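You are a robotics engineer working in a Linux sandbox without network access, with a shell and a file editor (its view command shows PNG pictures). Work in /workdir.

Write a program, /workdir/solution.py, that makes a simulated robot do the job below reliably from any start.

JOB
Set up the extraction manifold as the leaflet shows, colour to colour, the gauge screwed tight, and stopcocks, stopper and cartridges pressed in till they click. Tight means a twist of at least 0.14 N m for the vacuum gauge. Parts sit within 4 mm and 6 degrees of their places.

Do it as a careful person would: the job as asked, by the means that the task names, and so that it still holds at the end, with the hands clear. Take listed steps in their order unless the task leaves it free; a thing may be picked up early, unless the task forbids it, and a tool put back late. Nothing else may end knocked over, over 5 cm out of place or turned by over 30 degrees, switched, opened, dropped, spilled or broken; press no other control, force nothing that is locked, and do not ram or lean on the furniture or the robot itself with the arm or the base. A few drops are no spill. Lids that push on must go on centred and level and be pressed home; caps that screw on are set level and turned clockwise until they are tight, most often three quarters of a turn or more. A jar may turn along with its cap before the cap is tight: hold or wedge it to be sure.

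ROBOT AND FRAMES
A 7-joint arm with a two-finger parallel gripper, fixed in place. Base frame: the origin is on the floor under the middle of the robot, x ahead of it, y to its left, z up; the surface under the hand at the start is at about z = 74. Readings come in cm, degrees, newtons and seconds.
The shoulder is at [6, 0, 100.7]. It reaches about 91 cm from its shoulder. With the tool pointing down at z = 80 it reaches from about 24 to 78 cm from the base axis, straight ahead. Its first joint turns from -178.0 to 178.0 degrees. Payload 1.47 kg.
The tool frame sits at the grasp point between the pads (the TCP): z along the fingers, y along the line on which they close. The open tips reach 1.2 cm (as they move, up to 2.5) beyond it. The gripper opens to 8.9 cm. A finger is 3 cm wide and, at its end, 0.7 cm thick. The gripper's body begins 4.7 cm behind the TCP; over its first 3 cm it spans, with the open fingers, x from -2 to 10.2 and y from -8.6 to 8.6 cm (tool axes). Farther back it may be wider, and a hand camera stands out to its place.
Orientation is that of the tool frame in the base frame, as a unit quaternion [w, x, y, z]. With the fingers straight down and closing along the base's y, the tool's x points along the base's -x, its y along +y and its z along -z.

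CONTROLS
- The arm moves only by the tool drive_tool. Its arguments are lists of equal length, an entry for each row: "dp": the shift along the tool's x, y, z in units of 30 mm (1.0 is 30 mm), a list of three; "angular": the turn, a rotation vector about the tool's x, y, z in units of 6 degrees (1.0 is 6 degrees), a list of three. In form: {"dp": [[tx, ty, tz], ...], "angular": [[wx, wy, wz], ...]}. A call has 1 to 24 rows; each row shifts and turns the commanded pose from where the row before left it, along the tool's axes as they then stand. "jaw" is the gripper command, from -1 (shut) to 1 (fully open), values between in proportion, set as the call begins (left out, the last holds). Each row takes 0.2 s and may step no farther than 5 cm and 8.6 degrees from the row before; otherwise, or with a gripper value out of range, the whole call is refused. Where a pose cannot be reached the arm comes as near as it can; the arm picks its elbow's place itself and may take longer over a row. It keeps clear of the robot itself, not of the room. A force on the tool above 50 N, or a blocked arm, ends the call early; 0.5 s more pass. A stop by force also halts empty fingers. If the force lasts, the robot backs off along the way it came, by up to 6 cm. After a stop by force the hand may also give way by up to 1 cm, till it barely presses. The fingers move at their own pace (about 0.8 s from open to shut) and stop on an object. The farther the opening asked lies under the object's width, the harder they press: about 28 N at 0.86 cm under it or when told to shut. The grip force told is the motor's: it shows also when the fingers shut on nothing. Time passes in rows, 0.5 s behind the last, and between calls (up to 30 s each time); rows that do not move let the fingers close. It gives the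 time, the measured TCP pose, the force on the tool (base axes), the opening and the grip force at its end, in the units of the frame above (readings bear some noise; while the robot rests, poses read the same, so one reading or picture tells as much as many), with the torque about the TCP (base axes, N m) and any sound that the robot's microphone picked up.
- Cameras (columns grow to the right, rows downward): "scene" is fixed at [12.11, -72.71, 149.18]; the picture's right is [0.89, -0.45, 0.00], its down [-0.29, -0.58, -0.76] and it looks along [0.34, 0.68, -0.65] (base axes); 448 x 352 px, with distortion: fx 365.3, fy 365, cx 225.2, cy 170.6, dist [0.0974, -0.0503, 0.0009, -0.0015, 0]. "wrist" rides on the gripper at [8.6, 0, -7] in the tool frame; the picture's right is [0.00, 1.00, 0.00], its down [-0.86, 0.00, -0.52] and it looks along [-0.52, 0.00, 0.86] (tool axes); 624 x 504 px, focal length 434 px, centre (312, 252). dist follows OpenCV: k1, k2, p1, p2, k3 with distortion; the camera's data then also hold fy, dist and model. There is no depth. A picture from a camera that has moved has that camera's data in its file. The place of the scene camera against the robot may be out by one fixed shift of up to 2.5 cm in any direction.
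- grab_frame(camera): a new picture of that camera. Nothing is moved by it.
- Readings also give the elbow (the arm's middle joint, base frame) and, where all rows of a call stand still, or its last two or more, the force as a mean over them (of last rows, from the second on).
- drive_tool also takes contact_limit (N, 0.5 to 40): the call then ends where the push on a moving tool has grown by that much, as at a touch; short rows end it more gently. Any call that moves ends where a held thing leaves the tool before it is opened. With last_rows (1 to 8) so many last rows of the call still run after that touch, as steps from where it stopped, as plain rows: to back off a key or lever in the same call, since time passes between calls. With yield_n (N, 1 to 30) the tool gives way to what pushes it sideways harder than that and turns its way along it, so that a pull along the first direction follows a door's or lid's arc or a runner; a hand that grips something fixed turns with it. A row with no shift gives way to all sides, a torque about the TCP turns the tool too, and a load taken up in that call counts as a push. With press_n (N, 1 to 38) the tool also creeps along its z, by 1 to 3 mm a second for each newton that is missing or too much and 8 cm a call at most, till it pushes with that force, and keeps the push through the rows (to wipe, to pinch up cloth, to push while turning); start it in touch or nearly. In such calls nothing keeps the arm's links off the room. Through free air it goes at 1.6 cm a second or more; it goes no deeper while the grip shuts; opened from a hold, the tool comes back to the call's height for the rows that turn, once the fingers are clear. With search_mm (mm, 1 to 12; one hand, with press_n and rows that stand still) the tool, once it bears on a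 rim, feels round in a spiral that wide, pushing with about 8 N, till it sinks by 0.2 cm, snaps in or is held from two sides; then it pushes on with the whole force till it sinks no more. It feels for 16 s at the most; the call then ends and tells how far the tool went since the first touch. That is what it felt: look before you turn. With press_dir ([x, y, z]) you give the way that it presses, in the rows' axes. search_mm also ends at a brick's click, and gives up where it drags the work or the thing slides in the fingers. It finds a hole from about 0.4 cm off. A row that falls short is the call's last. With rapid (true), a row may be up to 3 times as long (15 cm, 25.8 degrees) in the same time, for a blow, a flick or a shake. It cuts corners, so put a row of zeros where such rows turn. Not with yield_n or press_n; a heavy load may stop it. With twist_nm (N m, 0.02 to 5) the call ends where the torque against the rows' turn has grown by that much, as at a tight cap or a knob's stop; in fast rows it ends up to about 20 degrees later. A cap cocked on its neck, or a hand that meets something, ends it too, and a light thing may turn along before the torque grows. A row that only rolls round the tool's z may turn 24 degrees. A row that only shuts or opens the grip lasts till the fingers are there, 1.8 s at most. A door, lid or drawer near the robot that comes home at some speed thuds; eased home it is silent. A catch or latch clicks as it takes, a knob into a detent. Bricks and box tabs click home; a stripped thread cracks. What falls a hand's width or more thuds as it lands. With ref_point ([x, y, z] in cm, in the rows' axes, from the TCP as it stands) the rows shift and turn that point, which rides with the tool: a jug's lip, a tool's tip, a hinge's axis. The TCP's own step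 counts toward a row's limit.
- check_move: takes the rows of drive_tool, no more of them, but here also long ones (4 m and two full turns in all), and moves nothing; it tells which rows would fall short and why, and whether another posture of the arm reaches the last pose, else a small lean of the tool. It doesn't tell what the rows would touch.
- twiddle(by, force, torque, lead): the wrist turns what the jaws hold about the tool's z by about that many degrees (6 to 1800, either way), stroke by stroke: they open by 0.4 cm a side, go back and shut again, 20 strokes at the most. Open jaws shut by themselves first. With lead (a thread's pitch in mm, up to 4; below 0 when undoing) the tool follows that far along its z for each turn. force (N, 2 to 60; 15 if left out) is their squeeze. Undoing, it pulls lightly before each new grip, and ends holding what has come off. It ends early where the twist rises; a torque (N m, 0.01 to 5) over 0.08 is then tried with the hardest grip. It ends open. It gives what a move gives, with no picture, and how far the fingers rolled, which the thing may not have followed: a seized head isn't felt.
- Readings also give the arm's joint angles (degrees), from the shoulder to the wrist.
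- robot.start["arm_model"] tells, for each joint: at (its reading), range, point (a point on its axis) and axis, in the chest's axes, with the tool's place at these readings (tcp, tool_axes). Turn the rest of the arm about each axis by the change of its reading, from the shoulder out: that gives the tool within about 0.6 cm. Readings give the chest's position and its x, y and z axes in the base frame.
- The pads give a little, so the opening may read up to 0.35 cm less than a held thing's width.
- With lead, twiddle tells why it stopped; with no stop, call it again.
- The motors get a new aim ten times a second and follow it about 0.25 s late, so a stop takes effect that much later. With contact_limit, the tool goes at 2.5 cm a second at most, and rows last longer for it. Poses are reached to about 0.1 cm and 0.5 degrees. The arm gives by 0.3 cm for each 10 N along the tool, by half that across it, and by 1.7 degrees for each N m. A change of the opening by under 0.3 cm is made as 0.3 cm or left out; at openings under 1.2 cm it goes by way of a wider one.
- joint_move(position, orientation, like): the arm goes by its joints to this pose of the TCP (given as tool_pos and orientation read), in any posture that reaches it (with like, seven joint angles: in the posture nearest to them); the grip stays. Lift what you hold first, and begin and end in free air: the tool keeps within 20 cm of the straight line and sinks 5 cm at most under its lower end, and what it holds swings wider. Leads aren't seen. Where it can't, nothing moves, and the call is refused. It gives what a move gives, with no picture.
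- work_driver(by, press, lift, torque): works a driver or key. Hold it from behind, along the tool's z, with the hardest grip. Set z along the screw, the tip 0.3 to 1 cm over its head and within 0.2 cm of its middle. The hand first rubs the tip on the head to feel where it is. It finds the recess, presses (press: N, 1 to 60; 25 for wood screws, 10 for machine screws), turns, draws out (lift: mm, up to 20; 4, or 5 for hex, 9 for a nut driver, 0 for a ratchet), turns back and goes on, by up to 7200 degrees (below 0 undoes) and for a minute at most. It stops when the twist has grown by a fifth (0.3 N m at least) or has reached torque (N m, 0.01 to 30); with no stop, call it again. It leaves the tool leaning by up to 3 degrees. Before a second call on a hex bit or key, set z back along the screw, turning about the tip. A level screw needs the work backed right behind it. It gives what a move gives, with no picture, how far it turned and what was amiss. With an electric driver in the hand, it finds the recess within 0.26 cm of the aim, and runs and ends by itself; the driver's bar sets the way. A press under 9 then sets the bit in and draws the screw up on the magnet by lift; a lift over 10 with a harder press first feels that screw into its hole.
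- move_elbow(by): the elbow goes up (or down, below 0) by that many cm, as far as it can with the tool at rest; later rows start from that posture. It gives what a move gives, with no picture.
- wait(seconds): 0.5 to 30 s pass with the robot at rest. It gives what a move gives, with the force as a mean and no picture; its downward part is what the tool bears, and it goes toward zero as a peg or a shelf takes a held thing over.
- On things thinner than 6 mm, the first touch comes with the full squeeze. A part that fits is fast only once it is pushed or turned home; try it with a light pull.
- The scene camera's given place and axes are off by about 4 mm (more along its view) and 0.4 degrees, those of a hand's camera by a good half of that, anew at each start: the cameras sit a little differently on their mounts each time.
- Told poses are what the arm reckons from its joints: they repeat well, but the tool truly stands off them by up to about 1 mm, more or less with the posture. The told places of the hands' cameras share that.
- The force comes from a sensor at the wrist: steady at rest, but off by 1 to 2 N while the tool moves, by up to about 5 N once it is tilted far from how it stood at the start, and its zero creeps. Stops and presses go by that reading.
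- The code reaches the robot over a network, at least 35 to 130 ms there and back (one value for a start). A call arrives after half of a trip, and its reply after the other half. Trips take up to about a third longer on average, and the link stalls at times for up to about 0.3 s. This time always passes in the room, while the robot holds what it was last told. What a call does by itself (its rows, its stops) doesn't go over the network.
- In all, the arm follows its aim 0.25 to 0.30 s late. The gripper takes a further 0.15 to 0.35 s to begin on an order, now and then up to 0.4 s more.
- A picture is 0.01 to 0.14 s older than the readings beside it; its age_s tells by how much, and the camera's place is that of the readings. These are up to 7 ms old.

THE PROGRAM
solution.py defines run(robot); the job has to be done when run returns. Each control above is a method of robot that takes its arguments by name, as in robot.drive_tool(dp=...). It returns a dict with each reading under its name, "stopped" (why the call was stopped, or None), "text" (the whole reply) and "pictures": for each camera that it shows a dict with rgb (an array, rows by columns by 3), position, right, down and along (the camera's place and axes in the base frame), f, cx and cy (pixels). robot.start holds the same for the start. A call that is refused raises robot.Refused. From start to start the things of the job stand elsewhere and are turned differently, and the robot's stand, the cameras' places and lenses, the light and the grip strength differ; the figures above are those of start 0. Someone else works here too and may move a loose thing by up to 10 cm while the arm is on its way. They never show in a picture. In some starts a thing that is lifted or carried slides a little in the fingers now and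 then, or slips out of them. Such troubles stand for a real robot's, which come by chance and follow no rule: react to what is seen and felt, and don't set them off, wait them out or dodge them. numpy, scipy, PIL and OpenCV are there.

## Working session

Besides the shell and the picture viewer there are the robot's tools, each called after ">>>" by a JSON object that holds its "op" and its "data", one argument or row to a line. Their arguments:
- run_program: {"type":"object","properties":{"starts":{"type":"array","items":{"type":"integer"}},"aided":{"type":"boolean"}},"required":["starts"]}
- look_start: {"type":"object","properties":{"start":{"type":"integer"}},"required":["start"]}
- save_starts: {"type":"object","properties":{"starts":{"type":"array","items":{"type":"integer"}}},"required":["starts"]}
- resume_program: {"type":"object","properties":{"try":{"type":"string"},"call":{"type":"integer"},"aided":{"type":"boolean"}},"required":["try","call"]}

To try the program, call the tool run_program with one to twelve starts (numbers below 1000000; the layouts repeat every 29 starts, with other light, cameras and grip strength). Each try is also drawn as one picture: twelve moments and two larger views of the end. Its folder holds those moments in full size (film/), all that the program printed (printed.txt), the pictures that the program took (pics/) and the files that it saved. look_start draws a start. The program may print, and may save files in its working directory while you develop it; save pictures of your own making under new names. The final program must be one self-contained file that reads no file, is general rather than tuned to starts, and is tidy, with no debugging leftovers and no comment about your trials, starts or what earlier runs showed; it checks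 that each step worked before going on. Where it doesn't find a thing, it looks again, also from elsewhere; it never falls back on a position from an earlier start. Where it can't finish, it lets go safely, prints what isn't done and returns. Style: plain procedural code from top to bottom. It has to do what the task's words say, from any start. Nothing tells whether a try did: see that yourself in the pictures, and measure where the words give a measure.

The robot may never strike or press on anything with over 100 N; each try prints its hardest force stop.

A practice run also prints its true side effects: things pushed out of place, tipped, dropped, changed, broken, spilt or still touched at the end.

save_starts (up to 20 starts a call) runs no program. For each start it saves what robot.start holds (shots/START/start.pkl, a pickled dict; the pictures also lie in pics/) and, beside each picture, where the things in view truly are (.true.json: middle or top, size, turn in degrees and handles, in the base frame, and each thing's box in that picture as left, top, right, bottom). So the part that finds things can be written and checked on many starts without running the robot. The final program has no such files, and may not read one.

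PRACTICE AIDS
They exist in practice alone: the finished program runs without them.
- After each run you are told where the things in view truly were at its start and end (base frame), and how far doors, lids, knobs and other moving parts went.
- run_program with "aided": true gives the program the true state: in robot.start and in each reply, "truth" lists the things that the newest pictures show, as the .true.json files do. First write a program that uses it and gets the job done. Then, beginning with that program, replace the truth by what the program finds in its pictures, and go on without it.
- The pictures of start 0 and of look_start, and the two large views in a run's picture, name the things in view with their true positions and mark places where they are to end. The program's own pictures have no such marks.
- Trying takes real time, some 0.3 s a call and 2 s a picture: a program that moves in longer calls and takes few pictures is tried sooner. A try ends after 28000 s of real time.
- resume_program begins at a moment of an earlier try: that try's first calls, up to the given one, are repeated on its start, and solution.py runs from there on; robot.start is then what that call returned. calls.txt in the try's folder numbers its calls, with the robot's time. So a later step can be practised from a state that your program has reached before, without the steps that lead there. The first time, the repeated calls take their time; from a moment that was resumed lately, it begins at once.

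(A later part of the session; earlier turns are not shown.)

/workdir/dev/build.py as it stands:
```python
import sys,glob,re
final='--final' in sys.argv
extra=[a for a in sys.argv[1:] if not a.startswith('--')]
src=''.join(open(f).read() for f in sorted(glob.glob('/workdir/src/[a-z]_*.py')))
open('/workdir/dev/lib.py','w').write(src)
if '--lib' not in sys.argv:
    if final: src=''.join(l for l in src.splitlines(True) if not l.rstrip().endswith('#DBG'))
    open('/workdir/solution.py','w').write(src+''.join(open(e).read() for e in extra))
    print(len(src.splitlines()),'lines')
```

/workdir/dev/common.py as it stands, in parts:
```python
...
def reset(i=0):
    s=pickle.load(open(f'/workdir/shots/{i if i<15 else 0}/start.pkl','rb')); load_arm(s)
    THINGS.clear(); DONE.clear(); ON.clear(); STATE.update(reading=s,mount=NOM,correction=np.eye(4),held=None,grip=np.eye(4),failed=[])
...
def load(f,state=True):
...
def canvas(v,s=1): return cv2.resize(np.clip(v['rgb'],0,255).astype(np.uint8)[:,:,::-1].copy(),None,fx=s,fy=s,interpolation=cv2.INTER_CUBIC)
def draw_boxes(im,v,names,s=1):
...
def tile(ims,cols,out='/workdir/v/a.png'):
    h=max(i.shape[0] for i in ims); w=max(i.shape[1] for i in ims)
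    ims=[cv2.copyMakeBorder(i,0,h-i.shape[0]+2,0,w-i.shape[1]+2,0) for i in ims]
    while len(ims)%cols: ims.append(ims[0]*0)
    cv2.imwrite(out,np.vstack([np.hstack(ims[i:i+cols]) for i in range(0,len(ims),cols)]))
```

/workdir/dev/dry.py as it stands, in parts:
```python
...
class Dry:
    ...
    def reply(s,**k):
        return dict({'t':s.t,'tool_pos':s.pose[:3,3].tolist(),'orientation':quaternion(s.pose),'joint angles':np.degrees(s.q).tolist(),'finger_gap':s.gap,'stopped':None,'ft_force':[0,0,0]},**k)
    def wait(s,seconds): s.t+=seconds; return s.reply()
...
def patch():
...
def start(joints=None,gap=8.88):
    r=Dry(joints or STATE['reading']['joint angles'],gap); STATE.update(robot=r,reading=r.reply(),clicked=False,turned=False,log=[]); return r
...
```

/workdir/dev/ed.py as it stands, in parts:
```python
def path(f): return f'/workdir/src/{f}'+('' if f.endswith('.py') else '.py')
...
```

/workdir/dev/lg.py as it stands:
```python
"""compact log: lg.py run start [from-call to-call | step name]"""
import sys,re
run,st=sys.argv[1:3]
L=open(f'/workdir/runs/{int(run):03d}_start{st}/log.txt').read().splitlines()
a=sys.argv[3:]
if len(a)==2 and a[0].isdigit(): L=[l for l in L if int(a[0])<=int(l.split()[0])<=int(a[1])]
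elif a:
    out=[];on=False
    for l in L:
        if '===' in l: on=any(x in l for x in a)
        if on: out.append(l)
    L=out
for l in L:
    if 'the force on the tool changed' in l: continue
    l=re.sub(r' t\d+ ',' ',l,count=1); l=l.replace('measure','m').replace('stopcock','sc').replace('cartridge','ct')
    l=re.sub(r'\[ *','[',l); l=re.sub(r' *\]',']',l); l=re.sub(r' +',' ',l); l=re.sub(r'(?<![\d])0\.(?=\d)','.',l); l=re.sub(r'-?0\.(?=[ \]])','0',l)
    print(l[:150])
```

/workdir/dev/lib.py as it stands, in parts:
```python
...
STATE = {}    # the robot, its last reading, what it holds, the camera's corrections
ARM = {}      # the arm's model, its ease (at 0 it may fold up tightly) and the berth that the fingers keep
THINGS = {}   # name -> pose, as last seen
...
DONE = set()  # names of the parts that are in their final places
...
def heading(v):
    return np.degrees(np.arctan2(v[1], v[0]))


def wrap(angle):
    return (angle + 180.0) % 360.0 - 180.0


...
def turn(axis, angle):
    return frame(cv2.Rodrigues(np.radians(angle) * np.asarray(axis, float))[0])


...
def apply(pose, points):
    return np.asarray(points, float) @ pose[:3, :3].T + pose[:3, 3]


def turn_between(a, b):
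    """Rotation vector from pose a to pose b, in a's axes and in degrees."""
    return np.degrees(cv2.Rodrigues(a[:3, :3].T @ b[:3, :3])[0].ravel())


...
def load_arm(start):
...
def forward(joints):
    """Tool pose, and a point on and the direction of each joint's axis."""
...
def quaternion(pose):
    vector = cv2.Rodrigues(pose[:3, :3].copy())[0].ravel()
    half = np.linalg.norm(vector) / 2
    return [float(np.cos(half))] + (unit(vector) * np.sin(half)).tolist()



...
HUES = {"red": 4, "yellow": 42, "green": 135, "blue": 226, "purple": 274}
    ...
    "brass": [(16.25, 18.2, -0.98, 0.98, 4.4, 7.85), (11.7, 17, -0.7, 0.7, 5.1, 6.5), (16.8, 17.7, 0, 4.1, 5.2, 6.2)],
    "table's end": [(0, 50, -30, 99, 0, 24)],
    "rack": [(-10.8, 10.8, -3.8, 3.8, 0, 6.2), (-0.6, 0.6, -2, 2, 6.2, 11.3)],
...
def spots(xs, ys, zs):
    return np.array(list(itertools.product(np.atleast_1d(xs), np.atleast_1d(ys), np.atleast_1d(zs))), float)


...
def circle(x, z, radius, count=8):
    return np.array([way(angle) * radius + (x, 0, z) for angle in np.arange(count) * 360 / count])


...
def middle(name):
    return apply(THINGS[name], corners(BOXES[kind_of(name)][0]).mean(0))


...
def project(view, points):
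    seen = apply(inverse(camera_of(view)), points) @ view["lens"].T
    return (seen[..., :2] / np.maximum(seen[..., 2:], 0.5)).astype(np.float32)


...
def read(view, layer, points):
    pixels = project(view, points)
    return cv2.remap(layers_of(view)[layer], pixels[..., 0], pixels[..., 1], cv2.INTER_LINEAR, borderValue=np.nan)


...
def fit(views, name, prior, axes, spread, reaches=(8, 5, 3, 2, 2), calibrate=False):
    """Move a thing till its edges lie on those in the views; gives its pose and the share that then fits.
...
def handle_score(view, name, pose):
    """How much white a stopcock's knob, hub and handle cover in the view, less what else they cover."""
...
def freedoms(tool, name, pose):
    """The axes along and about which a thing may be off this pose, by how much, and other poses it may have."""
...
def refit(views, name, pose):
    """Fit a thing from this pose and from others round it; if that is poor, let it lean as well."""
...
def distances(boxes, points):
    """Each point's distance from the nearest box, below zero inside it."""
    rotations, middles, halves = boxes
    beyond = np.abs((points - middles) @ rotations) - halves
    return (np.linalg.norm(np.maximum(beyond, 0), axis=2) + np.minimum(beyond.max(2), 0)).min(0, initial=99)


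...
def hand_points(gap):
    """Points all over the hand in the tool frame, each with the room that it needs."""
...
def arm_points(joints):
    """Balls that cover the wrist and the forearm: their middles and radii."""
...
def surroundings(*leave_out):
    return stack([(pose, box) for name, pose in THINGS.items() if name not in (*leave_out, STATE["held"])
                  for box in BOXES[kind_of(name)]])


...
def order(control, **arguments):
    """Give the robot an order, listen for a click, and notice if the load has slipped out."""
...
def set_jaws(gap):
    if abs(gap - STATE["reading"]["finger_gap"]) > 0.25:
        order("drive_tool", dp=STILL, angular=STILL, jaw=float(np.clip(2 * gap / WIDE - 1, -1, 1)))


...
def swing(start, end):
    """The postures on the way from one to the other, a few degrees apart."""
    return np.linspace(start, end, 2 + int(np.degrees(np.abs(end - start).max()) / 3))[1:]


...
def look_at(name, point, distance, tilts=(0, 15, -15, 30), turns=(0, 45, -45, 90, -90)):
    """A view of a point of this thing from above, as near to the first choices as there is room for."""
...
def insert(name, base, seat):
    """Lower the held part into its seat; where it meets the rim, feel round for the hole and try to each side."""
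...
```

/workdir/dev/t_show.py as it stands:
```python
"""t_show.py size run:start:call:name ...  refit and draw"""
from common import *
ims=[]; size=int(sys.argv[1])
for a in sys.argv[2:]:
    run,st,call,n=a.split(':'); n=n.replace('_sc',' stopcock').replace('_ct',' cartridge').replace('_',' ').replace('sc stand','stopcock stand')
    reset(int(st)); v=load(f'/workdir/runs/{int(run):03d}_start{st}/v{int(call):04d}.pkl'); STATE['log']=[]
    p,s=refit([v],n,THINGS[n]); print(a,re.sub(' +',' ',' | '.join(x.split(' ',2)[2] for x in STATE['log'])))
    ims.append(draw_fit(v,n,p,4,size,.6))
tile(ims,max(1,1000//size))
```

```bash
cd /workdir/dev && python t_show.py 330 $(for p in "6 green" "12 green" "9 green" "0 green" "12 red" "7 red"; do set -- $p; f=../runs/021_start$1/log.txt; a=$(grep -B1 'measure lid' $f | grep "measure $2 cartridge" | tail -1 | cut -d' ' -f1);  echo 21:$1:$a:$2_ct; done); cd ..; python dev/lg.py 021 6 "green cartridge" | tail -12;  python dev/lg.py 021 0 "yellow cartridge" | tail -14
```

```text
21:6:1001:green_ct measure green cartridge 0.31 d[-0.01 0.01 -1.07] r[0.2 0.1 0.2] at [29.6 50.74 99.79]
21:12:1025:green_ct measure green cartridge 0.34 d[-0.01 0.01 -0.88] r[-0.2 0.1 -0.2] at [ 27.94 55.45 100.05]
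21:9:1173:green_ct measure green cartridge 0.38 d[-0.01 0. -0.7 ] r[-0.2 0. -0.2] at [ 52.03 10.08 100.16]
21:0:973:green_ct measure green cartridge 0.44 d[-0.02 -0.01 -0.03] r[0.3 0.2 0.7] at [ 56.92 20. 100.8 ]
21:12:921:red_ct measure red cartridge 0.36 d[-0.02 -0. 0.34] r[0.2 0.1 0.4] at [ 24.56 60.33 101.17]
21:7:896:red_ct measure red cartridge 0.59 d[-0.04 -0. 0. ] r[-0.2 0.5 -1.5] at [ 51.98 20.84 100.9 ]
986 m green ct .94 d[-.05 0 .03] r[1.3 -.1 .1] at [50.3 4.94 75.08]
991 gap 1.44 for 1.56
1001 m green ct .31 d[-.01 .01 -1.07] r[.2 .1 .2] at [29.6 50.74 99.79]
1001 m lid .71 d[-.02 .01 .01] r[-.1 0 .1] at [31.39 49.06 84.02]
1001 m green sc .61 d[-.01 .05 -.04] r[.1 0 -4.1] at [29.61 50.85 91.98]
1003 hop (0, 0) h-.17 off [.04 -.04]
1004 press 12 F[-.2, -1.0, 10.2] at [29.66 50.76 97.95]
1005 drive_tool: None heard snap F[-1.7, -2.8, 18.1] at [30.88, 49.48, 97.17]
1005 press 18 F[-1.7, -2.8, 18.1] at [29.67 50.73 97.54]
1006 press 2 F[.9, 1.6, 3.6] at [29.61 50.71 97.58]
1010 m green ct .76 d[-.02 -.07 0] r[.1 -.1 0] at [29.58 50.77 98.58]
1010 seated green ct [-.06 -.04 0] [0 -.1 0]
904 gap 1.45 for 1.56
914 m yellow ct .54 d[-.02 .01 -.01] r[-.2 .2 -.6] at [56.99 23.05 100.96]
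914 m lid .77 d[.05 -.04 .04] r[0 0 -.1] at [56.98 17.53 83.99]
914 m yellow sc .67 d[.01 .01 -.02] r[0 0 -1.6] at [57.01 23.06 91.97]
917 hop (0, 0) h.70 off [-.02 -.06]
918 press 7 F[-.6, -1.1, 6.2] at [56.99 23. 99.21]
919 search h.37 off [-.07 -.06]
920 press 7 F[2.2, -1.8, 6.4] at [56.87 22.97 98.93]
921 press 12 F[.0, -2.4, 11.8] at [56.87 22.96 98.93]
922 drive_tool: None heard snap F[-2.3, -2.1, 18.4] at [56.6, 21.25, 97.06]
922 press 18 F[-2.3, -2.1, 18.4] at [56.86 22.91 98.54]
923 press 2 F[3.3, -.6, 2.6] at [56.86 22.96 98.55]
927 m yellow ct .83 d[-.16 -.07 .01] r[-.1 -.3 0] at [56.86 22.98 98.58]
927 seated yellow ct [-.14 -.1 .01] [0 -.3 0]
```

View /workdir/v/a.png

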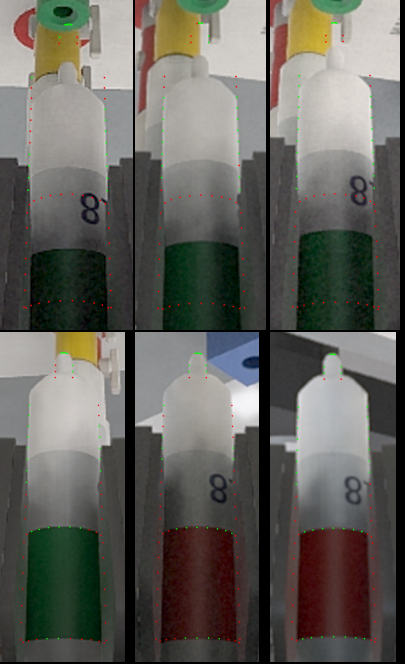

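```bash
cd /workdir/dev && cat > /tmp/hp.py <<'E'
import sys; sys.path.insert(0,'/workdir/dev')
from common import *
kind=sys.argv[1]
for D in sorted(glob.glob('/workdir/runs/021_start*')):
    L=open(D+'/log.txt').read().splitlines(); reset(int(D.split('start')[1]))
    for i,l in enumerate(L):
        m=re.search(r'measure (\w* ?'+kind+r') (\d\.\d+) d\[([^]]*)\]',l)
        if not m: continue
        f=f'{D}/v{int(l.split()[0]):04d}.pkl'
        if not os.path.exists(f) or pickle.load(open(f,'rb'))['state']['held']!=m[1]: continue
        dz=float(m[3].split()[2])
        if abs(dz)<0.12: continue
        v=load(f); n=m[1]; pose=THINGS[n]; axes,spread,others=freedoms(v['tool'],n,pose)
        out=[]
        for p in [pose]+others:
            q,s=fit([v],n,p,axes,spread); out.append(f'{((q-pose)[:3,3]@axes)[2]:.2f}:{s:.2f}')
        print(D[-7:],l.split()[0],n,dz,' '.join(out))
E
python /tmp/hp.py cartridge; python /tmp/hp.py stopcock; python /tmp/hp.py stopper; python /tmp/hp.py tube;  python /tmp/hp.py gauge
```

```text
start10 1107 yellow cartridge 0.21 0.21:0.49 -0.28:0.21 0.21:0.49 -0.79:0.24
start10 1168 green cartridge -0.53 0.02:0.31 -0.53:0.37 0.02:0.31 -0.54:0.37
start10 1245 blue cartridge 0.13 0.13:0.28 -0.31:0.19 0.13:0.28 -0.32:0.19
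start12 905 red cartridge 0.32 0.32:0.28 -0.39:0.15 0.32:0.28 -0.39:0.14
start12 921 red cartridge 0.34 0.33:0.36 -0.96:0.22 0.34:0.36 -0.97:0.24
start12 1025 green cartridge -0.88 0.01:0.28 0.00:0.28 0.57:0.22 -0.88:0.34
_start2 952 green cartridge -0.54 -0.05:0.30 -0.54:0.31 -0.04:0.30 -0.54:0.31
_start5 1160 purple cartridge -0.18 -0.02:0.33 -0.18:0.33 -0.02:0.32 -0.88:0.18
_start6 1001 green cartridge -1.07 -0.04:0.29 -0.05:0.30 -0.03:0.29 -1.07:0.31
_start9 1076 red cartridge 0.14 0.14:0.50 -0.39:0.31 0.14:0.50 -0.40:0.31
_start9 1173 green cartridge -0.7 0.01:0.35 -0.48:0.33 0.60:0.28 -0.70:0.38
_start9 1287 purple cartridge 0.23 0.23:0.35 -0.73:0.23 0.23:0.34 -0.75:0.23
_start1 788 yellow stopcock 0.21 0.21:0.66 -0.10:0.26 0.22:0.65 -0.83:0.27
start10 505 red stopcock -0.12 -0.12:0.43 -0.12:0.43 0.26:0.10 -0.63:0.12
start10 549 red stopcock 0.4 -0.09:0.21 -0.10:0.21 0.40:0.22 -0.85:0.10
start10 558 red stopcock 0.3 -0.03:0.11 -0.49:0.21 0.30:0.26 -0.97:0.12
start10 850 green stopcock 0.18 0.18:0.56 -0.07:0.18 0.18:0.56 -0.78:0.14
_start3 445 red stopcock -0.12 -0.12:0.54 -0.12:0.52 0.08:0.13 -0.70:0.18
_start4 448 red stopcock -0.15 -0.15:0.57 -0.14:0.56 0.10:0.21 -0.88:0.16
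_start5 823 blue stopcock -0.15 -0.14:0.58 -0.15:0.59 -0.14:0.58 -0.17:0.59
_start7 489 red stopcock -0.12 -0.12:0.56 -0.12:0.32 0.28:0.13 -0.86:0.10
_start7 814 purple stopcock -0.15 -0.15:0.49 -0.15:0.49 0.16:0.12 -0.95:0.15
_start8 528 yellow stopcock -0.24 -0.24:0.62 -0.24:0.62 -0.14:0.25 -0.71:0.28
_start8 681 blue stopcock -0.22 -0.22:0.54 -0.22:0.62 0.10:0.18 -0.53:0.30
_start8 793 purple stopcock -0.41 -0.02:0.22 -0.16:0.22 0.29:0.21 -0.41:0.25
_start3 387 stopper -0.25 -0.25:0.38 -0.25:0.43 0.20:0.24 -0.85:0.24
_start7 433 stopper -0.12 -0.12:0.46 -0.12:0.46 0.11:0.24 -0.35:0.29
_start2 181 yellow tube -0.12 -0.07:0.63 -0.10:0.64 -0.05:0.63 -0.12:0.64
_start7 218 yellow tube 0.12 0.12:0.59 0.11:0.56 0.13:0.59 -1.06:0.17
_start9 75 gauge -0.58 -0.33:0.39 -0.58:0.60 0.44:0.21 -0.58:0.60
```

```bash
cd /workdir/dev && cat > t_spin.py <<'E'
from common import *
T={0:(-90,[-90,-86,-92,-90,-90]),2:(-45,[-44,-45,-45,-45,-49]),3:(-90,[-90,-51,-90,-89,-88]),4:(-90,[-90,-89,-91,-91,-90]),5:(-90,[-89]*5),6:(-45,[-49,-44,-49,-45,-45]),7:(-90,[-89,-90,-90,-90,-76]),8:(-45,[-45,-45,-45,-45,-46]),9:(-90,[-73,-88,-90,-90,-91]),10:(-90,[-104,-91,-90,-90,-90]),12:(-57,[-57,-57,-90,-57,-56])}
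for s,(ly,ys) in T.items():
    D=f'/workdir/runs/021_start{s}'; L=open(D+'/log.txt').read().splitlines(); reset(s); out=[]
    for c,y in zip(HUES,ys):
        n=c+' stopcock'; i=max(i for i,l in enumerate(L) if ' handle ' in l and n in L[i-1]); l=L[i-1]
        used=float(l.split(' r[')[1].split(']')[0].split()[2])*(float(l.split(n)[1].split()[0])>.28)
        v=load(f'{D}/v{int(l.split()[0]):04d}.pkl'); P=THINGS[n]
        sp=np.arange(-60,61,2); sc=[handle_score(v,n,P@turn(Z,a)) for a in sp]
        STATE['log']=[]; q,sh=refit([v],n,P); new=turn_between(P,q)[2]
        j=[x for x in L[i:] if 'seated '+n in x][0]; v=load(f'{D}/v{int(j.split()[0]):04d}.pkl'); q,sh2=refit([v],n,THINGS[n])
        out.append(f'{c[0]} true{used+y-ly:4.0f} sc{sp[np.argmax(sc)]:4d} fit{new:4.0f}/{sh:.2f} end{y-ly:3d}:{wrap(heading(q[:3,0])+90-heading(THINGS["lid"][:3,0])):3.0f}')
    print(s,' | '.join(out))
E
python t_spin.py
```

```text
0 r true   0 sc  -2 fit   0/0.60 end  0:  1 | y true   0 sc  -2 fit  -4/0.40 end  4:  5 | g true  25 sc  30 fit  27/0.37 end -2: -1 | b true  -0 sc   0 fit  -0/0.46 end  0: -0 | p true   2 sc  -4 fit   2/0.45 end  0: -0
2 r true   1 sc   0 fit  -0/0.56 end  1:  1 | y true  -1 sc  -4 fit  -1/0.57 end  0: -1 | g true   0 sc  -2 fit  -0/0.51 end  0:  0 | b true   0 sc  -4 fit   1/0.57 end  0:  0 | p true  -3 sc  -4 fit   1/0.44 end -4: -3
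3 r true   1 sc  -2 fit   1/0.57 end  0:  1 | y true  25 sc  32 fit -14/0.34 end 39:-10 | g true   0 sc   0 fit   0/0.55 end  0:  1 | b true   0 sc  -2 fit  -1/0.51 end  1:  0 | p true   1 sc  -2 fit  -1/0.46 end  2:  2
4 r true   1 sc  -2 fit   1/0.58 end  0:  0 | y true   0 sc  -2 fit  -1/0.59 end  1:  1 | g true  -0 sc   0 fit   1/0.46 end -1:  1 | b true   0 sc   0 fit   2/0.51 end -1: -0 | p true   0 sc   0 fit   0/0.44 end  0: -1
5 r true   1 sc   0 fit  -0/0.62 end  1:  1 | y true   1 sc   0 fit  -0/0.58 end  1: -0 | g true   2 sc   0 fit   1/0.52 end  1: -1 | b true  -0 sc   0 fit  -1/0.59 end  1:  1 | p true  -1 sc  -2 fit  -2/0.53 end  1:  0
6 r true  -5 sc  -8 fit  -1/0.54 end -4: -4 | y true   0 sc  -2 fit  -1/0.59 end  1:  1 | g true  -4 sc   4 fit  -0/0.49 end -4: -3 | b true   0 sc  -4 fit   0/0.61 end  0:  0 | p true   1 sc  -2 fit   1/0.52 end  0:  0
7 r true  -0 sc   0 fit  -1/0.55 end  1:  2 | y true   0 sc   0 fit   0/0.60 end  0:  0 | g true   1 sc   2 fit   1/0.51 end  0:  0 | b true   0 sc   4 fit   0/0.56 end  0:  0 | p true  26 sc  30 fit  12/0.33 end 14: 13
8 r true  -0 sc  -4 fit  -0/0.58 end  0:  1 | y true   0 sc   2 fit   0/0.60 end  0: -0 | g true  -0 sc   2 fit  -0/0.54 end  0:  1 | b true   0 sc   2 fit   0/0.63 end  0:  0 | p true  -1 sc   2 fit   3/0.25 end -1: -0
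9 r true  25 sc  30 fit   8/0.45 end 17: 17 | y true   1 sc   4 fit  -1/0.52 end  2:  2 | g true   1 sc   0 fit   1/0.44 end  0: -0 | b true  -0 sc  -4 fit  -0/0.52 end  0: -0 | p true  -0 sc   0 fit   0/0.51 end -1: -1
10 r true -26 sc -28 fit -12/0.46 end-14:-11 | y true   1 sc   2 fit   2/0.60 end -1: -1 | g true  -1 sc   0 fit  -1/0.57 end  0:  1 | b true  -1 sc   0 fit  -1/0.53 end  0: -0 | p true  -1 sc   0 fit  -1/0.54 end  0: -0
12 r true  -0 sc  -2 fit  -0/0.60 end  0:  1 | y true  -0 sc   0 fit  -1/0.57 end  0:  1 | g true -30 sc -38 fit   3/0.32 end-33:-32 | b true   0 sc   2 fit   0/0.61 end  0: -0 | p true   0 sc  -2 fit  -1/0.49 end  1:  0
```

```bash
cd /workdir/dev && python t_show.py 250 $(for p in "0 yellow" "2 purple" "6 red" "6 green"; do set -- $p; f=../runs/021_start$1/log.txt; a=$(grep -B1 ' handle ' $f | grep "measure $2 stopcock" | tail -1 | cut -d' ' -f1); b=$(grep "seated $2 stopcock" $f | tail -1 | cut -d' ' -f1); echo 21:$1:$a:$2_sc 21:$1:$b:$2_sc; done); cd ..; python dev/lg.py 021 6 "red stopcock" | tail -12;  python dev/lg.py 021 6 "green stopcock" | tail -12; python dev/lg.py 021 2 "purple stopcock" | tail -12
```

```text
21:0:576:yellow_sc measure yellow stopcock 0.40 d[ 0.02 0.02 -0.1 ] r[-0.3 0.1 -3.9] at [56.92 23. 94.22]
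21:0:587:yellow_sc measure yellow stopcock 0.65 d[0.01 0.02 0.02] r[-0. 0. 5.4] at [56.92 23.03 91.98]
21:2:791:purple_sc measure purple stopcock 0.44 d[-0.02 0.02 -0.05] r[0.3 0.2 1.2] at [28.17 52.29 94.27]
21:2:800:purple_sc measure purple stopcock 0.65 d[-0.02 0.03 0.02] r[-0. 0. -3.4] at [28.08 52.26 91.98]
21:6:515:red_sc measure red stopcock 0.54 d[ 0.03 0.02 -0. ] r[ 0.4 -0.2 -0.7] at [25.58 54.94 94.31]
21:6:524:red_sc measure red stopcock 0.68 d[-0.1 -0.1 -0.03] r[-0. 0. -3.6] at [25.47 54.96 92. ]
21:6:687:green_sc measure green stopcock 0.49 d[ 0.02 0.02 -0.04] r[-0.7 -0.1 -0.5] at [29.78 50.76 94.26]
21:6:698:green_sc measure green stopcock 0.64 d[-0.02 -0.04 -0.02] r[-0. 0. -2.6] at [29.74 50.73 92.05]
501 m red sc .80 d[-.01 .03 .02] r[0 0 -2.4] at [45.85 25.15 78.63]
506 gap 1.19 for 1.2
515 m red sc .54 d[.03 .02 0] r[.4 -.2 -.7] at [25.58 54.94 94.31]
515 handle [124. -7.]
515 m lid .65 d[-.03 .04 .02] r[-.1 .1 -.2] at [31.57 49.05 84.03]
517 hop (0, 0) h.12 off [-.03 .04]
518 press 12 F[1.0, -2.2, 12.1] at [25.62 55.22 92.11]
519 drive_tool: None heard snap F[1.3, -3.3, 17.3] at [25.65, 55.21, 93.71]
519 press 18 F[1.3, -3.3, 17.3] at [25.64 55.18 91.99]
520 press 2 F[1.4, 1.6, 3.3] at [25.53 55.03 91.97]
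524 m red sc .68 d[-.1 -.1 -.03] r[0 0 -3.6] at [25.47 54.96 92.]
524 seated red sc [.14 0 -.03] [0 .1 -3.6]
672 m green sc .82 d[-.01 -.03 .02] r[0 0 -.6] at [45.84 25.07 78.59]
677 gap 1.19 for 1.2
687 m green sc .49 d[.02 .02 -.04] r[-.7 -.1 -.5] at [29.78 50.76 94.26]
687 handle [52. 52.]
687 m lid .79 d[.01 .01 .06] r[0 .1 0] at [31.52 49.01 84.07]
691 hop (0, 0) h.01 off [-.04 .05]
692 press 12 F[.1, -.8, 11.7] at [29.74 50.87 92.03]
693 drive_tool: None heard snap F[-1.0, -2.0, 17.3] at [29.74, 50.81, 93.68]
693 press 18 F[-1.0, -2.0, 17.3] at [29.71 50.81 91.92]
694 press 2 F[2.4, 4.4, 1.9] at [29.67 50.74 91.91]
698 m green sc .64 d[-.02 -.04 -.02] r[0 0 -2.6] at [29.74 50.73 92.05]
698 seated green sc [.04 .02 -.02] [.1 0 -2.6]
774 m purple sc .84 d[-.05 -.02 .05] r[.1 0 -1.8] at [39.84 32.1 78.61]
779 gap 1.25 for 1.2
791 m purple sc .44 d[-.02 .02 -.05] r[.3 .2 1.2] at [28.17 52.29 94.27]
791 handle [6. 6.]
791 m lid .85 d[-.03 0 .05] r[0 0 -.1] at [24.22 56.14 83.96]
793 hop (0, 0) h.15 off [-.03 -.01]
794 press 12 F[-.5, -2.1, 11.5] at [28.11 52.34 92.07]
795 drive_tool: None heard snap F[-.8, -3.4, 17.3] at [28.08, 52.28, 93.83]
795 press 18 F[-.8, -3.4, 17.3] at [28.1 52.28 91.94]
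796 press 2 F[1.5, 2.5, 1.7] at [28.08 52.22 91.93]
800 m purple sc .65 d[-.02 .03 .02] r[0 0 -3.4] at [28.08 52.26 91.98]
800 seated purple sc [-.01 -.04 .02] [0 0 -3.4]
```

View /workdir/v/a.png

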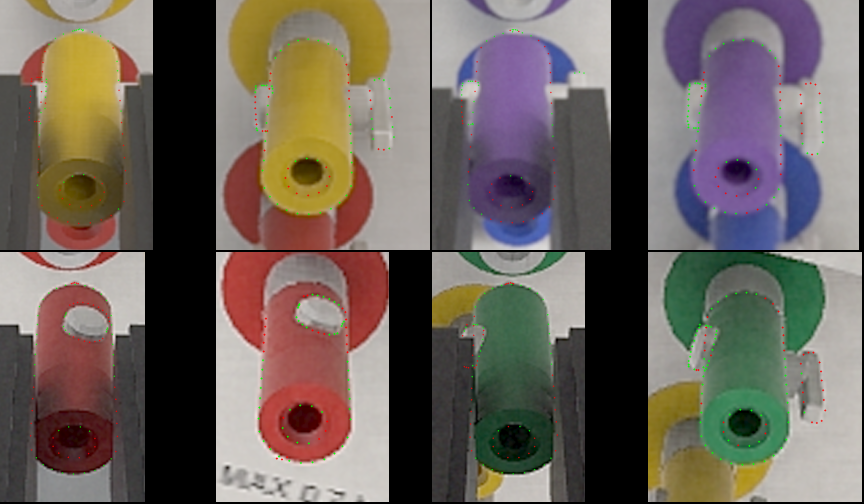

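```bash
cd /workdir && awk '$1>=545 && $1<=606' runs/021_start1/log.txt | grep -v measure | cut -c1-190; sed -n '545,606p' runs/021_start1/calls.txt | awk '{printf "%s:%s ",$1,substr($4,1,5)}'; cd dev; cat > t_pics.py <<'E'
"""whole pictures with boxes: t_pics.py run start scale cols call..."""
from common import *
run,st,s,cols=int(sys.argv[1]),int(sys.argv[2]),float(sys.argv[3]),int(sys.argv[4]); ims=[]; reset(st)
for c in sys.argv[5:]:
    v=load(f'/workdir/runs/{run:03d}_start{st}/v{int(c):04d}.pkl'); im=(255*(canvas(v,s)/255.)**.8).astype(np.uint8)
    draw_boxes(im,v,[n for n in THINGS if n!="table's end" and n not in ('leaflet','brass')] if os.environ.get('B') else [],s)
    cv2.putText(im,f'{c} {np.round(STATE["reading"]["joint angles"]).astype(int).tolist()}',(3,12),0,.4,(0,0,255),1); ims.append(im)
tile(ims,cols)
E
B=1 python t_pics.py 21 1 .6 3 550 556 568 575 581 594
```

```text
545 t976 seated red stopcock [ 0.15  0.02 -0.03] [-0.   0.2  1.3]
545 t976 === yellow stopcock
545 t976 way explored 1
550 t984 plan yellow stopcock -> None cost 21.6 ease 0 berth 0.15 hold 9.2 w3.8 pitch -35 head 90 seat [47.1 24.7 74.6] -61
560 t1014 gap 3.81 for 3.8
562 t1018 TROUBLE yellow stopcock: there is no clear way for the arm
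564 t1039 drive_tool: stopped in row 20: the force on the tool changed by as much  heard None F[0.6, -0.4, 1.0] at [39.01, -3.92, 77.07]
568 t1044 TROUBLE yellow stopcock: there is no clear way for the arm
569 t1047 way explored 2
575 t1056 plan yellow stopcock -> None cost 22.0 ease 0 berth 0.15 hold 9.7 w3.8 pitch -27 head 90 seat [53.3 21.8 74.6] -67
584 t1085 gap 3.81 for 3.8
586 t1089 TROUBLE yellow stopcock: there is no clear way for the arm
587 t1097 way explored 2
589 t1100 joint_move: the held thing left the tool; the commanded pose is now the  heard None F[-0.6, -1.1, 0.4] at [36.98, -17.99, 82.2]
589 t1100 TROUBLE yellow stopcock: the yellow stopcock slipped out of the fingers
594 t1109 plan yellow stopcock -> None cost 14.7 ease 1 berth 0.15 hold 1.5 w2.1 pitch 0 head 180 seat [51.1 24.9 74.6] -93
603 t1125 gap 2.05 for 2.0500000000000003
605 t1128 way explored 2
545:grab_ 546:joint 547:joint 548:drive 549:wait 550:grab_ 551:drive 552:joint 553:joint 554:drive 555:wait 556:grab_ 557:drive 558:drive 559:drive 560:drive 561:drive 562:drive 563:drive 564:drive 565:drive 566:drive 567:wait 568:grab_ 569:drive 570:joint 571:joint 572:joint 573:drive 574:wait 575:grab_ 576:drive 577:joint 578:joint 579:drive 580:wait 581:grab_ 582:drive 583:drive 584:drive 585:drive 586:drive 587:drive 588:joint 589:joint 590:drive 591:joint 592:drive 593:wait 594:grab_ 595:drive 596:joint 597:wait 598:grab_ 599:drive 600:drive 601:drive 602:drive 603:drive 604:drive 605:drive 606:joint 
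```

View /workdir/v/a.png

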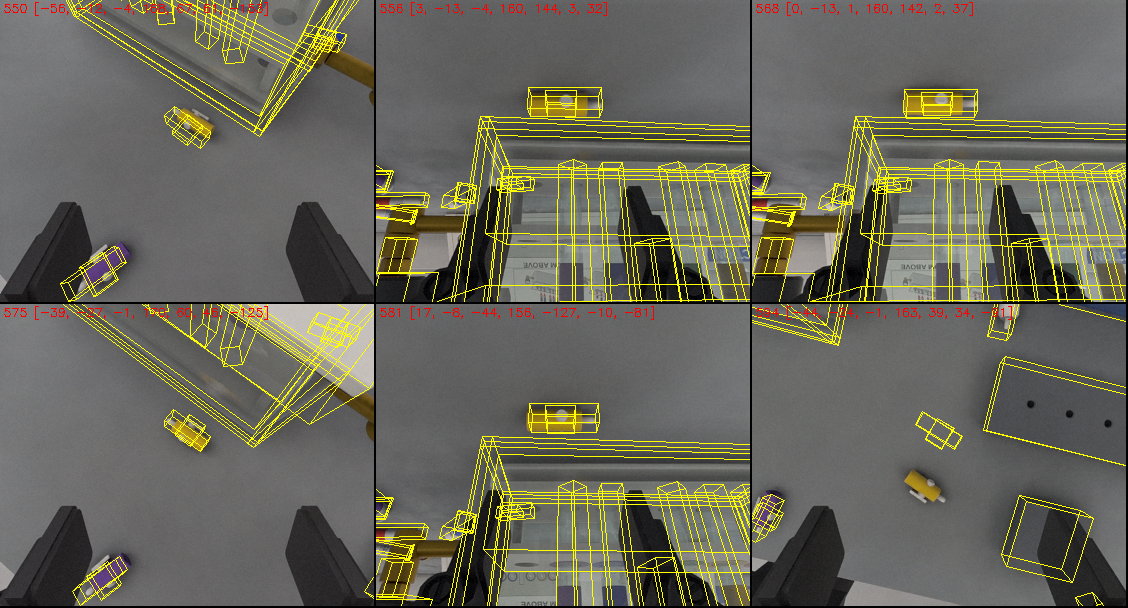

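```bash
cd /workdir/dev; cat > /tmp/k.py <<'E'
import sys; sys.path.insert(0,'/workdir/dev')
from common import *
reset(1); ims=[]
for c in (550,575,581,594,598,614,620):
    v=load(f'/workdir/runs/021_start1/v{c:04d}.pkl'); im=(255*(canvas(v,1)/255.)**.6).astype(np.uint8)
    for n,pts in (('tank',spots([-11.7,11.7],[-4.75,4.75],[0,12.8])),('lid',spots([-12.25,12.25],[-5.25,5.25],4))):
        for p in project(v,apply(THINGS[n],pts)):
            if np.abs(p).max()<2000: cv2.circle(im,(int(p[0]),int(p[1])),2,(0,0,255) if n=='tank' else (255,0,0),-1)
    print(c,np.round(STATE['reading']['joint angles']),STATE['reading']['tool_pos'])
    ims.append(im[:300] )
tile([ims[i] for i in (1,2,3,4,5,6)],2)
E
python /tmp/k.py
```

```text
550 [ -56.  -12.   -4.  168.   67.   61. -153.] [30.98, -10.19, 82.57]
575 [ -39.  -27.   -1.  170.   60.   46. -125.] [33.75, -8.7, 84.93]
581 [  17.   -8.  -44.  156. -127.  -10.  -81.] [38.94, -3.9, 81.96]
594 [-44. -24.  -1. 163.  39.  34. -91.] [32.76, -20.13, 86.57]
598 [ -36.  -11.    0.  158.    0.   34. -104.] [32.22, -19.1, 81.56]
614 [ 27.  17.  -0. 122.  -2.  38. -59.] [50.93, 22.9, 81.67]
620 [ 48.  60.  -2.  63. -34. 107. 144.] [51.37, 25.85, 81.79]
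```

View /workdir/v/a.png

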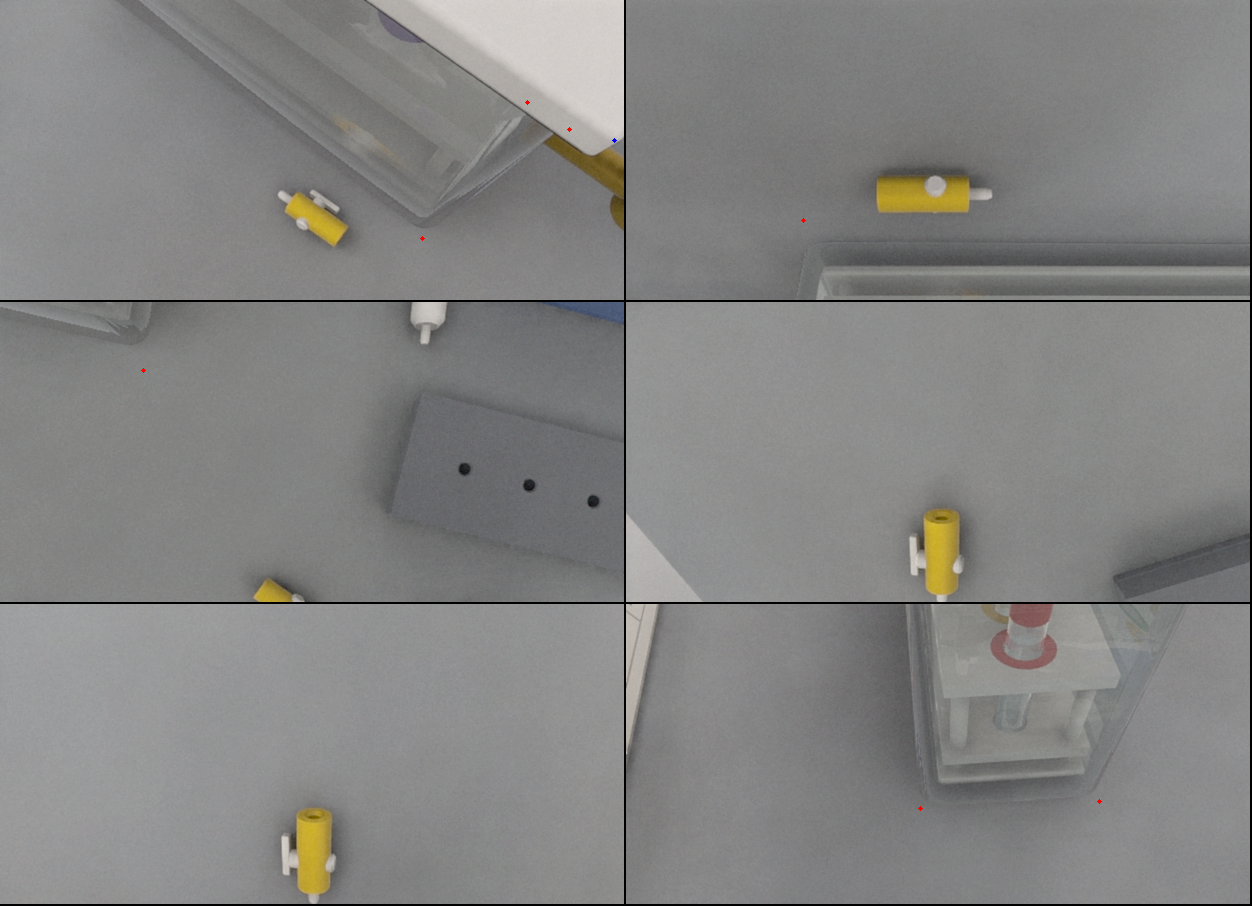

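```bash
cd /workdir/dev; sed -i 's/for c in (550,575,581,594,598,614,620)/for c in (545,550,556,568)/; s/tile(\[ims\[i\] for i in (1,2,3,4,5,6)\],2)/tile(ims,2)/' /tmp/k.py; python /tmp/k.py
```

```text
545 [ 15.  -9.   0. 123.  -0.  66.  16.] [46.85, 11.01, 98.87]
550 [ -56.  -12.   -4.  168.   67.   61. -153.] [30.98, -10.19, 82.57]
556 [  3. -13.  -4. 160. 144.   3.  32.] [38.84, -3.94, 81.99]
568 [ -0. -13.   1. 160. 142.   2.  37.] [38.96, -3.89, 82.05]
```

View /workdir/v/a.png

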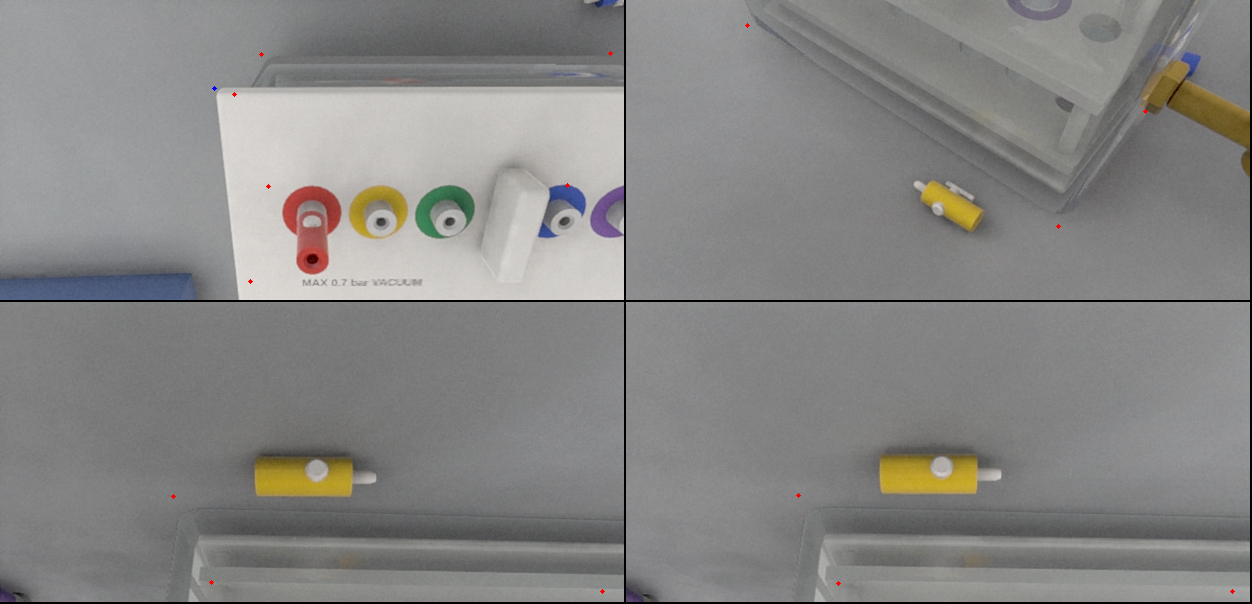

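```bash
cd /workdir/dev; cat > /tmp/k2.py <<'E'
import sys; sys.path.insert(0,'/workdir/dev')
from dry import *
reset(1); v=load('/workdir/runs/021_start1/v0545.pkl'); DONE.add('red stopcock')
patch(); r=start(gap=STATE['reading']['finger_gap']); ARM['ease']=0.8
boxes=surroundings()
jm=r.joint_move
def joint_move(position,orientation,like):
    q=np.radians(like); print('JM to',np.round(like),np.round(position))
    for j in swing(r.q,q)[::3]:
        T=forward(j)[0]; pts,needs=hand_points(r.gap); P=apply(T,pts); d=distances(boxes,P)-needs; k=d.argmin(); A,ra=arm_points(j)
        print('   ',np.degrees(j).round().astype(int),T[:3,3].round(),'hand',d.min().round(1),pts[k].round(),P[k].round(),'arm',(distances(boxes,A)-ra).min().round(1))
    return jm(position,orientation,like)
r.joint_move=joint_move
dt=r.drive_tool
def drive_tool(**k):
    o=dt(**k); print('DT',len(k['dp']),np.round(o['tool_pos']),np.round(o['joint angles'])); return o
r.drive_tool=drive_tool
look_at('yellow stopcock',middle('yellow stopcock'),22)
E
python /tmp/k2.py;  sed -n '544,550p' ../runs/021_start1/calls.txt
```

```text
JM to [-21. -17.  -0. 151.  31.  86. -81.] [28.  5. 90.]
    [ 14 -10   0 124   1  67  13] [46. 10. 98.] hand 3.6 [ 2. -1.  2.] [48. 11. 96.] arm 18.2
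    [ 11 -10   0 127   3  69   4] [44.  9. 97.] hand 2.2 [ 2. -2.  2.] [46. 11. 94.] arm 16.8
    [  7 -11   0 129   6  71  -5] [43.  7. 96.] hand 3.2 [ 2. -2.  2.] [43.  9. 93.] arm 15.7
    [  4 -12   0 132   9  72 -14] [41.  6. 94.] hand 3.1 [2. 2. 2.] [42.  5. 91.] arm 15.0
    [  1 -12   0 134  12  74 -23] [39.  5. 93.] hand 2.6 [2. 2. 2.] [40.  4. 90.] arm 13.7
    [ -2 -13   0 137  15  76 -31] [37.  4. 92.] hand 3.8 [2. 2. 2.] [38.  4. 89.] arm 12.7
    [ -6 -14   0 139  17  78 -40] [35.  4. 92.] hand 4.2 [ 3.  5. -5.] [41. -0. 94.] arm 12.0
    [ -9 -14   0 142  20  79 -49] [33.  4. 91.] hand 4.1 [ 3.  5. -5.] [40. -0. 93.] arm 11.4
    [-12 -15   0 145  23  81 -58] [31.  4. 91.] hand 4.3 [ 3.  5. -5.] [38.  0. 92.] arm 11.0
    [-15 -16   0 147  26  83 -67] [30.  4. 91.] hand 5.1 [ 3.  5. -5.] [37.  0. 92.] arm 10.9
    [-19 -16   0 150  29  85 -75] [28.  4. 90.] hand 6.1 [ 3.  5. -5.] [35.  1. 91.] arm 10.9
JM to [ -60.  -12.   -1.  168.   67.   62. -153.] [ 31. -10.  83.]
    [-23 -16   0 152  32  85 -84] [28.  4. 90.] hand 6.4 [ 3.  5. -5.] [35.  1. 91.] arm 10.6
    [-27 -16   0 154  37  82 -93] [29.  4. 89.] hand 5.6 [ 3.  5. -5.] [36. -1. 91.] arm 10.2
    [ -32  -15    0  156   41   79 -102] [30.  2. 88.] hand 4.9 [ 2.  6. -5.] [36. -4. 89.] arm 10.1
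    [ -37  -15    0  158   46   76 -111] [31.  0. 87.] hand 4.4 [ 2.  6. -5.] [36. -6. 89.] arm 10.7
    [ -42  -14    0  160   50   73 -120] [32. -2. 87.] hand 4.4 [ 2.  6. -5.] [36. -8. 89.] arm 11.8
    [ -47  -13    0  162   55   70 -129] [32. -4. 86.] hand 5.0 [ 3.  5. -5.] [36. -9. 90.] arm 13.3
    [ -52  -13    0  164   59   67 -138] [32. -6. 85.] hand 5.9 [2. 2. 2.] [36. -5. 84.] arm 15.2
    [ -57  -12   -1  166   64   64 -147] [32. -9. 83.] hand 6.1 [-2. -2.  2.] [31. -6. 81.] arm 15.2
DT 1 [ 31. -10.  83.] [ -60.  -12.   -1.  168.   67.   62. -153.]
544 975.6 s wait
545 975.7 s grab_frame
546 979.2 s joint_move
547 981.4 s joint_move
548 983.2 s drive_tool
549 984.2 s wait
550 984.3 s grab_frame
```

```bash
cd /workdir; cat dev/build.py dev/resume.py; cat > /tmp/tail.py <<'E'


def run(robot):
    STATE.update(robot=robot, reading=robot.start, held=None, clicked=False, turned=False, failed=[], correction=np.eye(4))
    load_arm(robot.start)
    set_jaws(2.1)
    for q in ([15, -9, 0, 123, 0, 66, 16], [-21, -17, 0, 151, 31, 86, -81], [-60, -12, -1, 168, 67, 62, -153]):
        pose = forward(np.radians(q))[0]
        r = order("joint_move", position=pose[:3, 3].tolist(), orientation=quaternion(pose), like=q)
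        print(r["t"], r["joint angles"], r["text"][:400])
E
python dev/build.py /tmp/tail.py
```

```text
import sys,glob,re
final='--final' in sys.argv
extra=[a for a in sys.argv[1:] if not a.startswith('--')]
src=''.join(open(f).read() for f in sorted(glob.glob('/workdir/src/[a-z]_*.py')))
open('/workdir/dev/lib.py','w').write(src)
if '--lib' not in sys.argv:
    if final: src=''.join(l for l in src.splitlines(True) if not l.rstrip().endswith('#DBG'))
    open('/workdir/solution.py','w').write(src+''.join(open(e).read() for e in extra))
    print(len(src.splitlines()),'lines')
"""resume.py run start call body.py : builds solution.py = src + state of that moment + body (defines body())"""
import sys,pickle,base64,subprocess,glob,os
run,st,call,body=sys.argv[1:5]
f=[g for g in sorted(glob.glob(f'/workdir/runs/{int(run):03d}_start{st}/v*.pkl')) if int(g[-8:-4])<=int(call)][-1]
d=pickle.load(open(f,'rb'))
sys.path.insert(0,'/workdir/dev')
from common import *
reset(int(st))
def plain(x):
    if isinstance(x,np.ndarray): return ('arr',x.tolist())
    if isinstance(x,dict): return {k:plain(v) for k,v in x.items()}
    if isinstance(x,list): return [plain(v) for v in x]
    if isinstance(x,np.generic): return x.item()
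    return x
blob=repr(plain(dict(things=d['things'],on=d['on'],done=list(d['done']),state=d['state'],arm=dict(ARM))))
open('/tmp/tail.py','w').write(f'''
def unplain(x):
    if isinstance(x,tuple) and x and x[0]=='arr': return np.array(x[1])
    if isinstance(x,dict): return {{k:unplain(v) for k,v in x.items()}}
    if isinstance(x,list): return [unplain(v) for v in x]
    return x
def run(robot):
    d=unplain({blob})
    THINGS.update(d['things']); ON.update(d['on']); DONE.update(d['done']); STATE.update(d['state']); ARM.update(d['arm'])
    STATE.update(robot=robot,reading=robot.start)
    order("wait",seconds=0.5)
    body()
'''+open(body).read())
subprocess.run([sys.executable,'/workdir/dev/build.py','/tmp/tail.py'])
print(f)
1811 lines
```

>>> {"op": "run_program", "data": {
  "starts": [1],
  "aided": true
}}

```text
start 1: the program ran to its end; ended at 11 s after 4 calls; force stops 0; side effects: none; picture: runs/022_start1/film.png
truly, at the start (base frame, cm): collection rack middle [40.6, 31.4, 79.6], turned -93.0 degrees; manifold lid middle [55.9, 32.6, 77.3], turned -107.0 degrees; red collection tube middle [31.7, 27.2, 79.5], turned -88.0 degrees; yellow collection tube middle [31.4, 37.4, 79.5], turned -88.0 degrees; green collection tube middle [31.8, 23.8, 79.5], turned -88.0 degrees; blue collection tube middle [31.5, 34.0, 79.5], turned -88.0 degrees; purple collection tube middle [31.6, 30.6, 79.5], turned -88.0 degrees; red stopcock middle [59.2, 4.2, 74.7], turned -143.0 degrees; red extraction cartridge middle [62.4, -24.3, 74.9], turned 90.0 degrees; yellow stopcock middle [39.6, -3.9, 74.5], turned 2.0 degrees; yellow extraction cartridge middle [71.9, -30.3, 74.9], turned -123.0 degrees; green stopcock middle [33.1,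 -45.7, 74.5], turned 45.0 degrees; green extraction cartridge middle [23.0, -37.9, 74.8], turned -73.0 degrees; blue stopcock middle [55.5, -8.0, 74.5], turned 15.0 degrees; blue extraction cartridge middle [60.5, -15.9, 74.9], turned -34.0 degrees; purple stopcock middle [26.9, -6.0, 74.5], turned 79.0 degrees
truly, at the end (base frame, cm): collection rack middle [40.6, 31.4, 79.6], turned -93.0 degrees; manifold lid middle [55.9, 32.6, 77.3], turned -107.0 degrees; red collection tube middle [31.7, 27.2, 79.5], turned -88.0 degrees; yellow collection tube middle [31.4, 37.4, 79.5], turned -88.0 degrees; green collection tube middle [31.8, 23.8, 79.5], turned -88.0 degrees; blue collection tube middle [31.5, 34.0, 79.5], turned -88.0 degrees; purple collection tube middle [31.6, 30.6, 79.5], turned -88.0 degrees; red stopcock middle [59.2, 4.2, 74.7], turned -143.0 degrees; red extraction cartridge middle [62.4, -24.3, 74.9], turned 90.0 degrees; yellow stopcock middle [39.6, -3.9, 74.5], turned 2.0 degrees; yellow extraction cartridge middle [71.9, -30.3, 74.9], turned -123.0 degrees; green stopcock middle [33.1, -45.7, 74.5], turned 45.0 degrees; green extraction cartridge middle [23.0, -37.9, 74.8], turned -73.0 degrees; blue stopcock middle [55.5, -8.0, 74.5], turned 15.0 degrees; blue extraction cartridge middle [60.5, -15.9, 74.9], turned -34.0 degrees; purple stopcock middle [26.9, -6.0, 74.5], turned 79.0 degrees
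5.7 [17.2, -9.0, -1.9, 123.0, -0.6, 66.0, 16.4] t: 5.7
tool_pos: [47.17, 11.05, 98.9]
orientation: [0.002, 1.0, -0.008, 0.0]
ft_force: [-0.1, 0.1, 0.0]
ft_torque: [0.0, -0.02, 0.0]
finger_gap: 2.08
grip_force: 0.1
joint angles: [17.2, -9.0, -1.9, 123.0, -0.6, 66.0, 16.4]
elbow: [6.6, -0.01, 130.5]
chest position: [-0.01, -0.0, 100.7]
chest axes: [[1.0, 0.0, 0.0], [0.0, 1.0, 0.0], [0.0, 0.0, 1.0]]
8.3 [-20.5, -17.0, -0.5, 151.1, 30.9, 85.9, -80.8] t: 8.3
tool_pos: [28.0, 4.84, 90.72]
orientation: [-0.41, 0.839, 0.358, -0.018]
ft_force: [1.6, 1.2, 1.2]
ft_torque: [-0.25, 0.1, 0.19]
finger_gap: 2.08
grip_force: 0.0
joint angles: [-20.5, -17.0, -0.5, 151.1, 30.9, 85.9, -80.8]
elbow: [2.58, 1.2, 130.3]
chest position: [-0.01, -0.0, 100.7]
chest axes: [[1.0, 0.0, 0.0], [0.0, 1.0, 0.0], [0.0, 0.0, 1.0]]
10.6 [-57.3, -11.7, -3.8, 167.8, 66.6, 61.7, -153.0] t: 10.6
tool_pos: [30.92, -10.23, 82.78]
orientation: [-0.15, 0.836, 0.288, 0.442]
ft_force: [1.7, 0.8, 0.2]
ft_torque: [-0.1, 0.17, 0.09]
finger_gap: 2.08
grip_force: 0.0
joint angles: [-57.3, -11.7, -3.8, 167.8, 66.6, 61.7, -153.0]
elbow: [5.29, 0.52, 130.49]
chest position: [-0.01, -0.0, 100.7]
chest axes: [[1.0, 0.0, 0.0], [0.0, 1.0, 0.0], [0.0, 0.0, 1.0]]
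```

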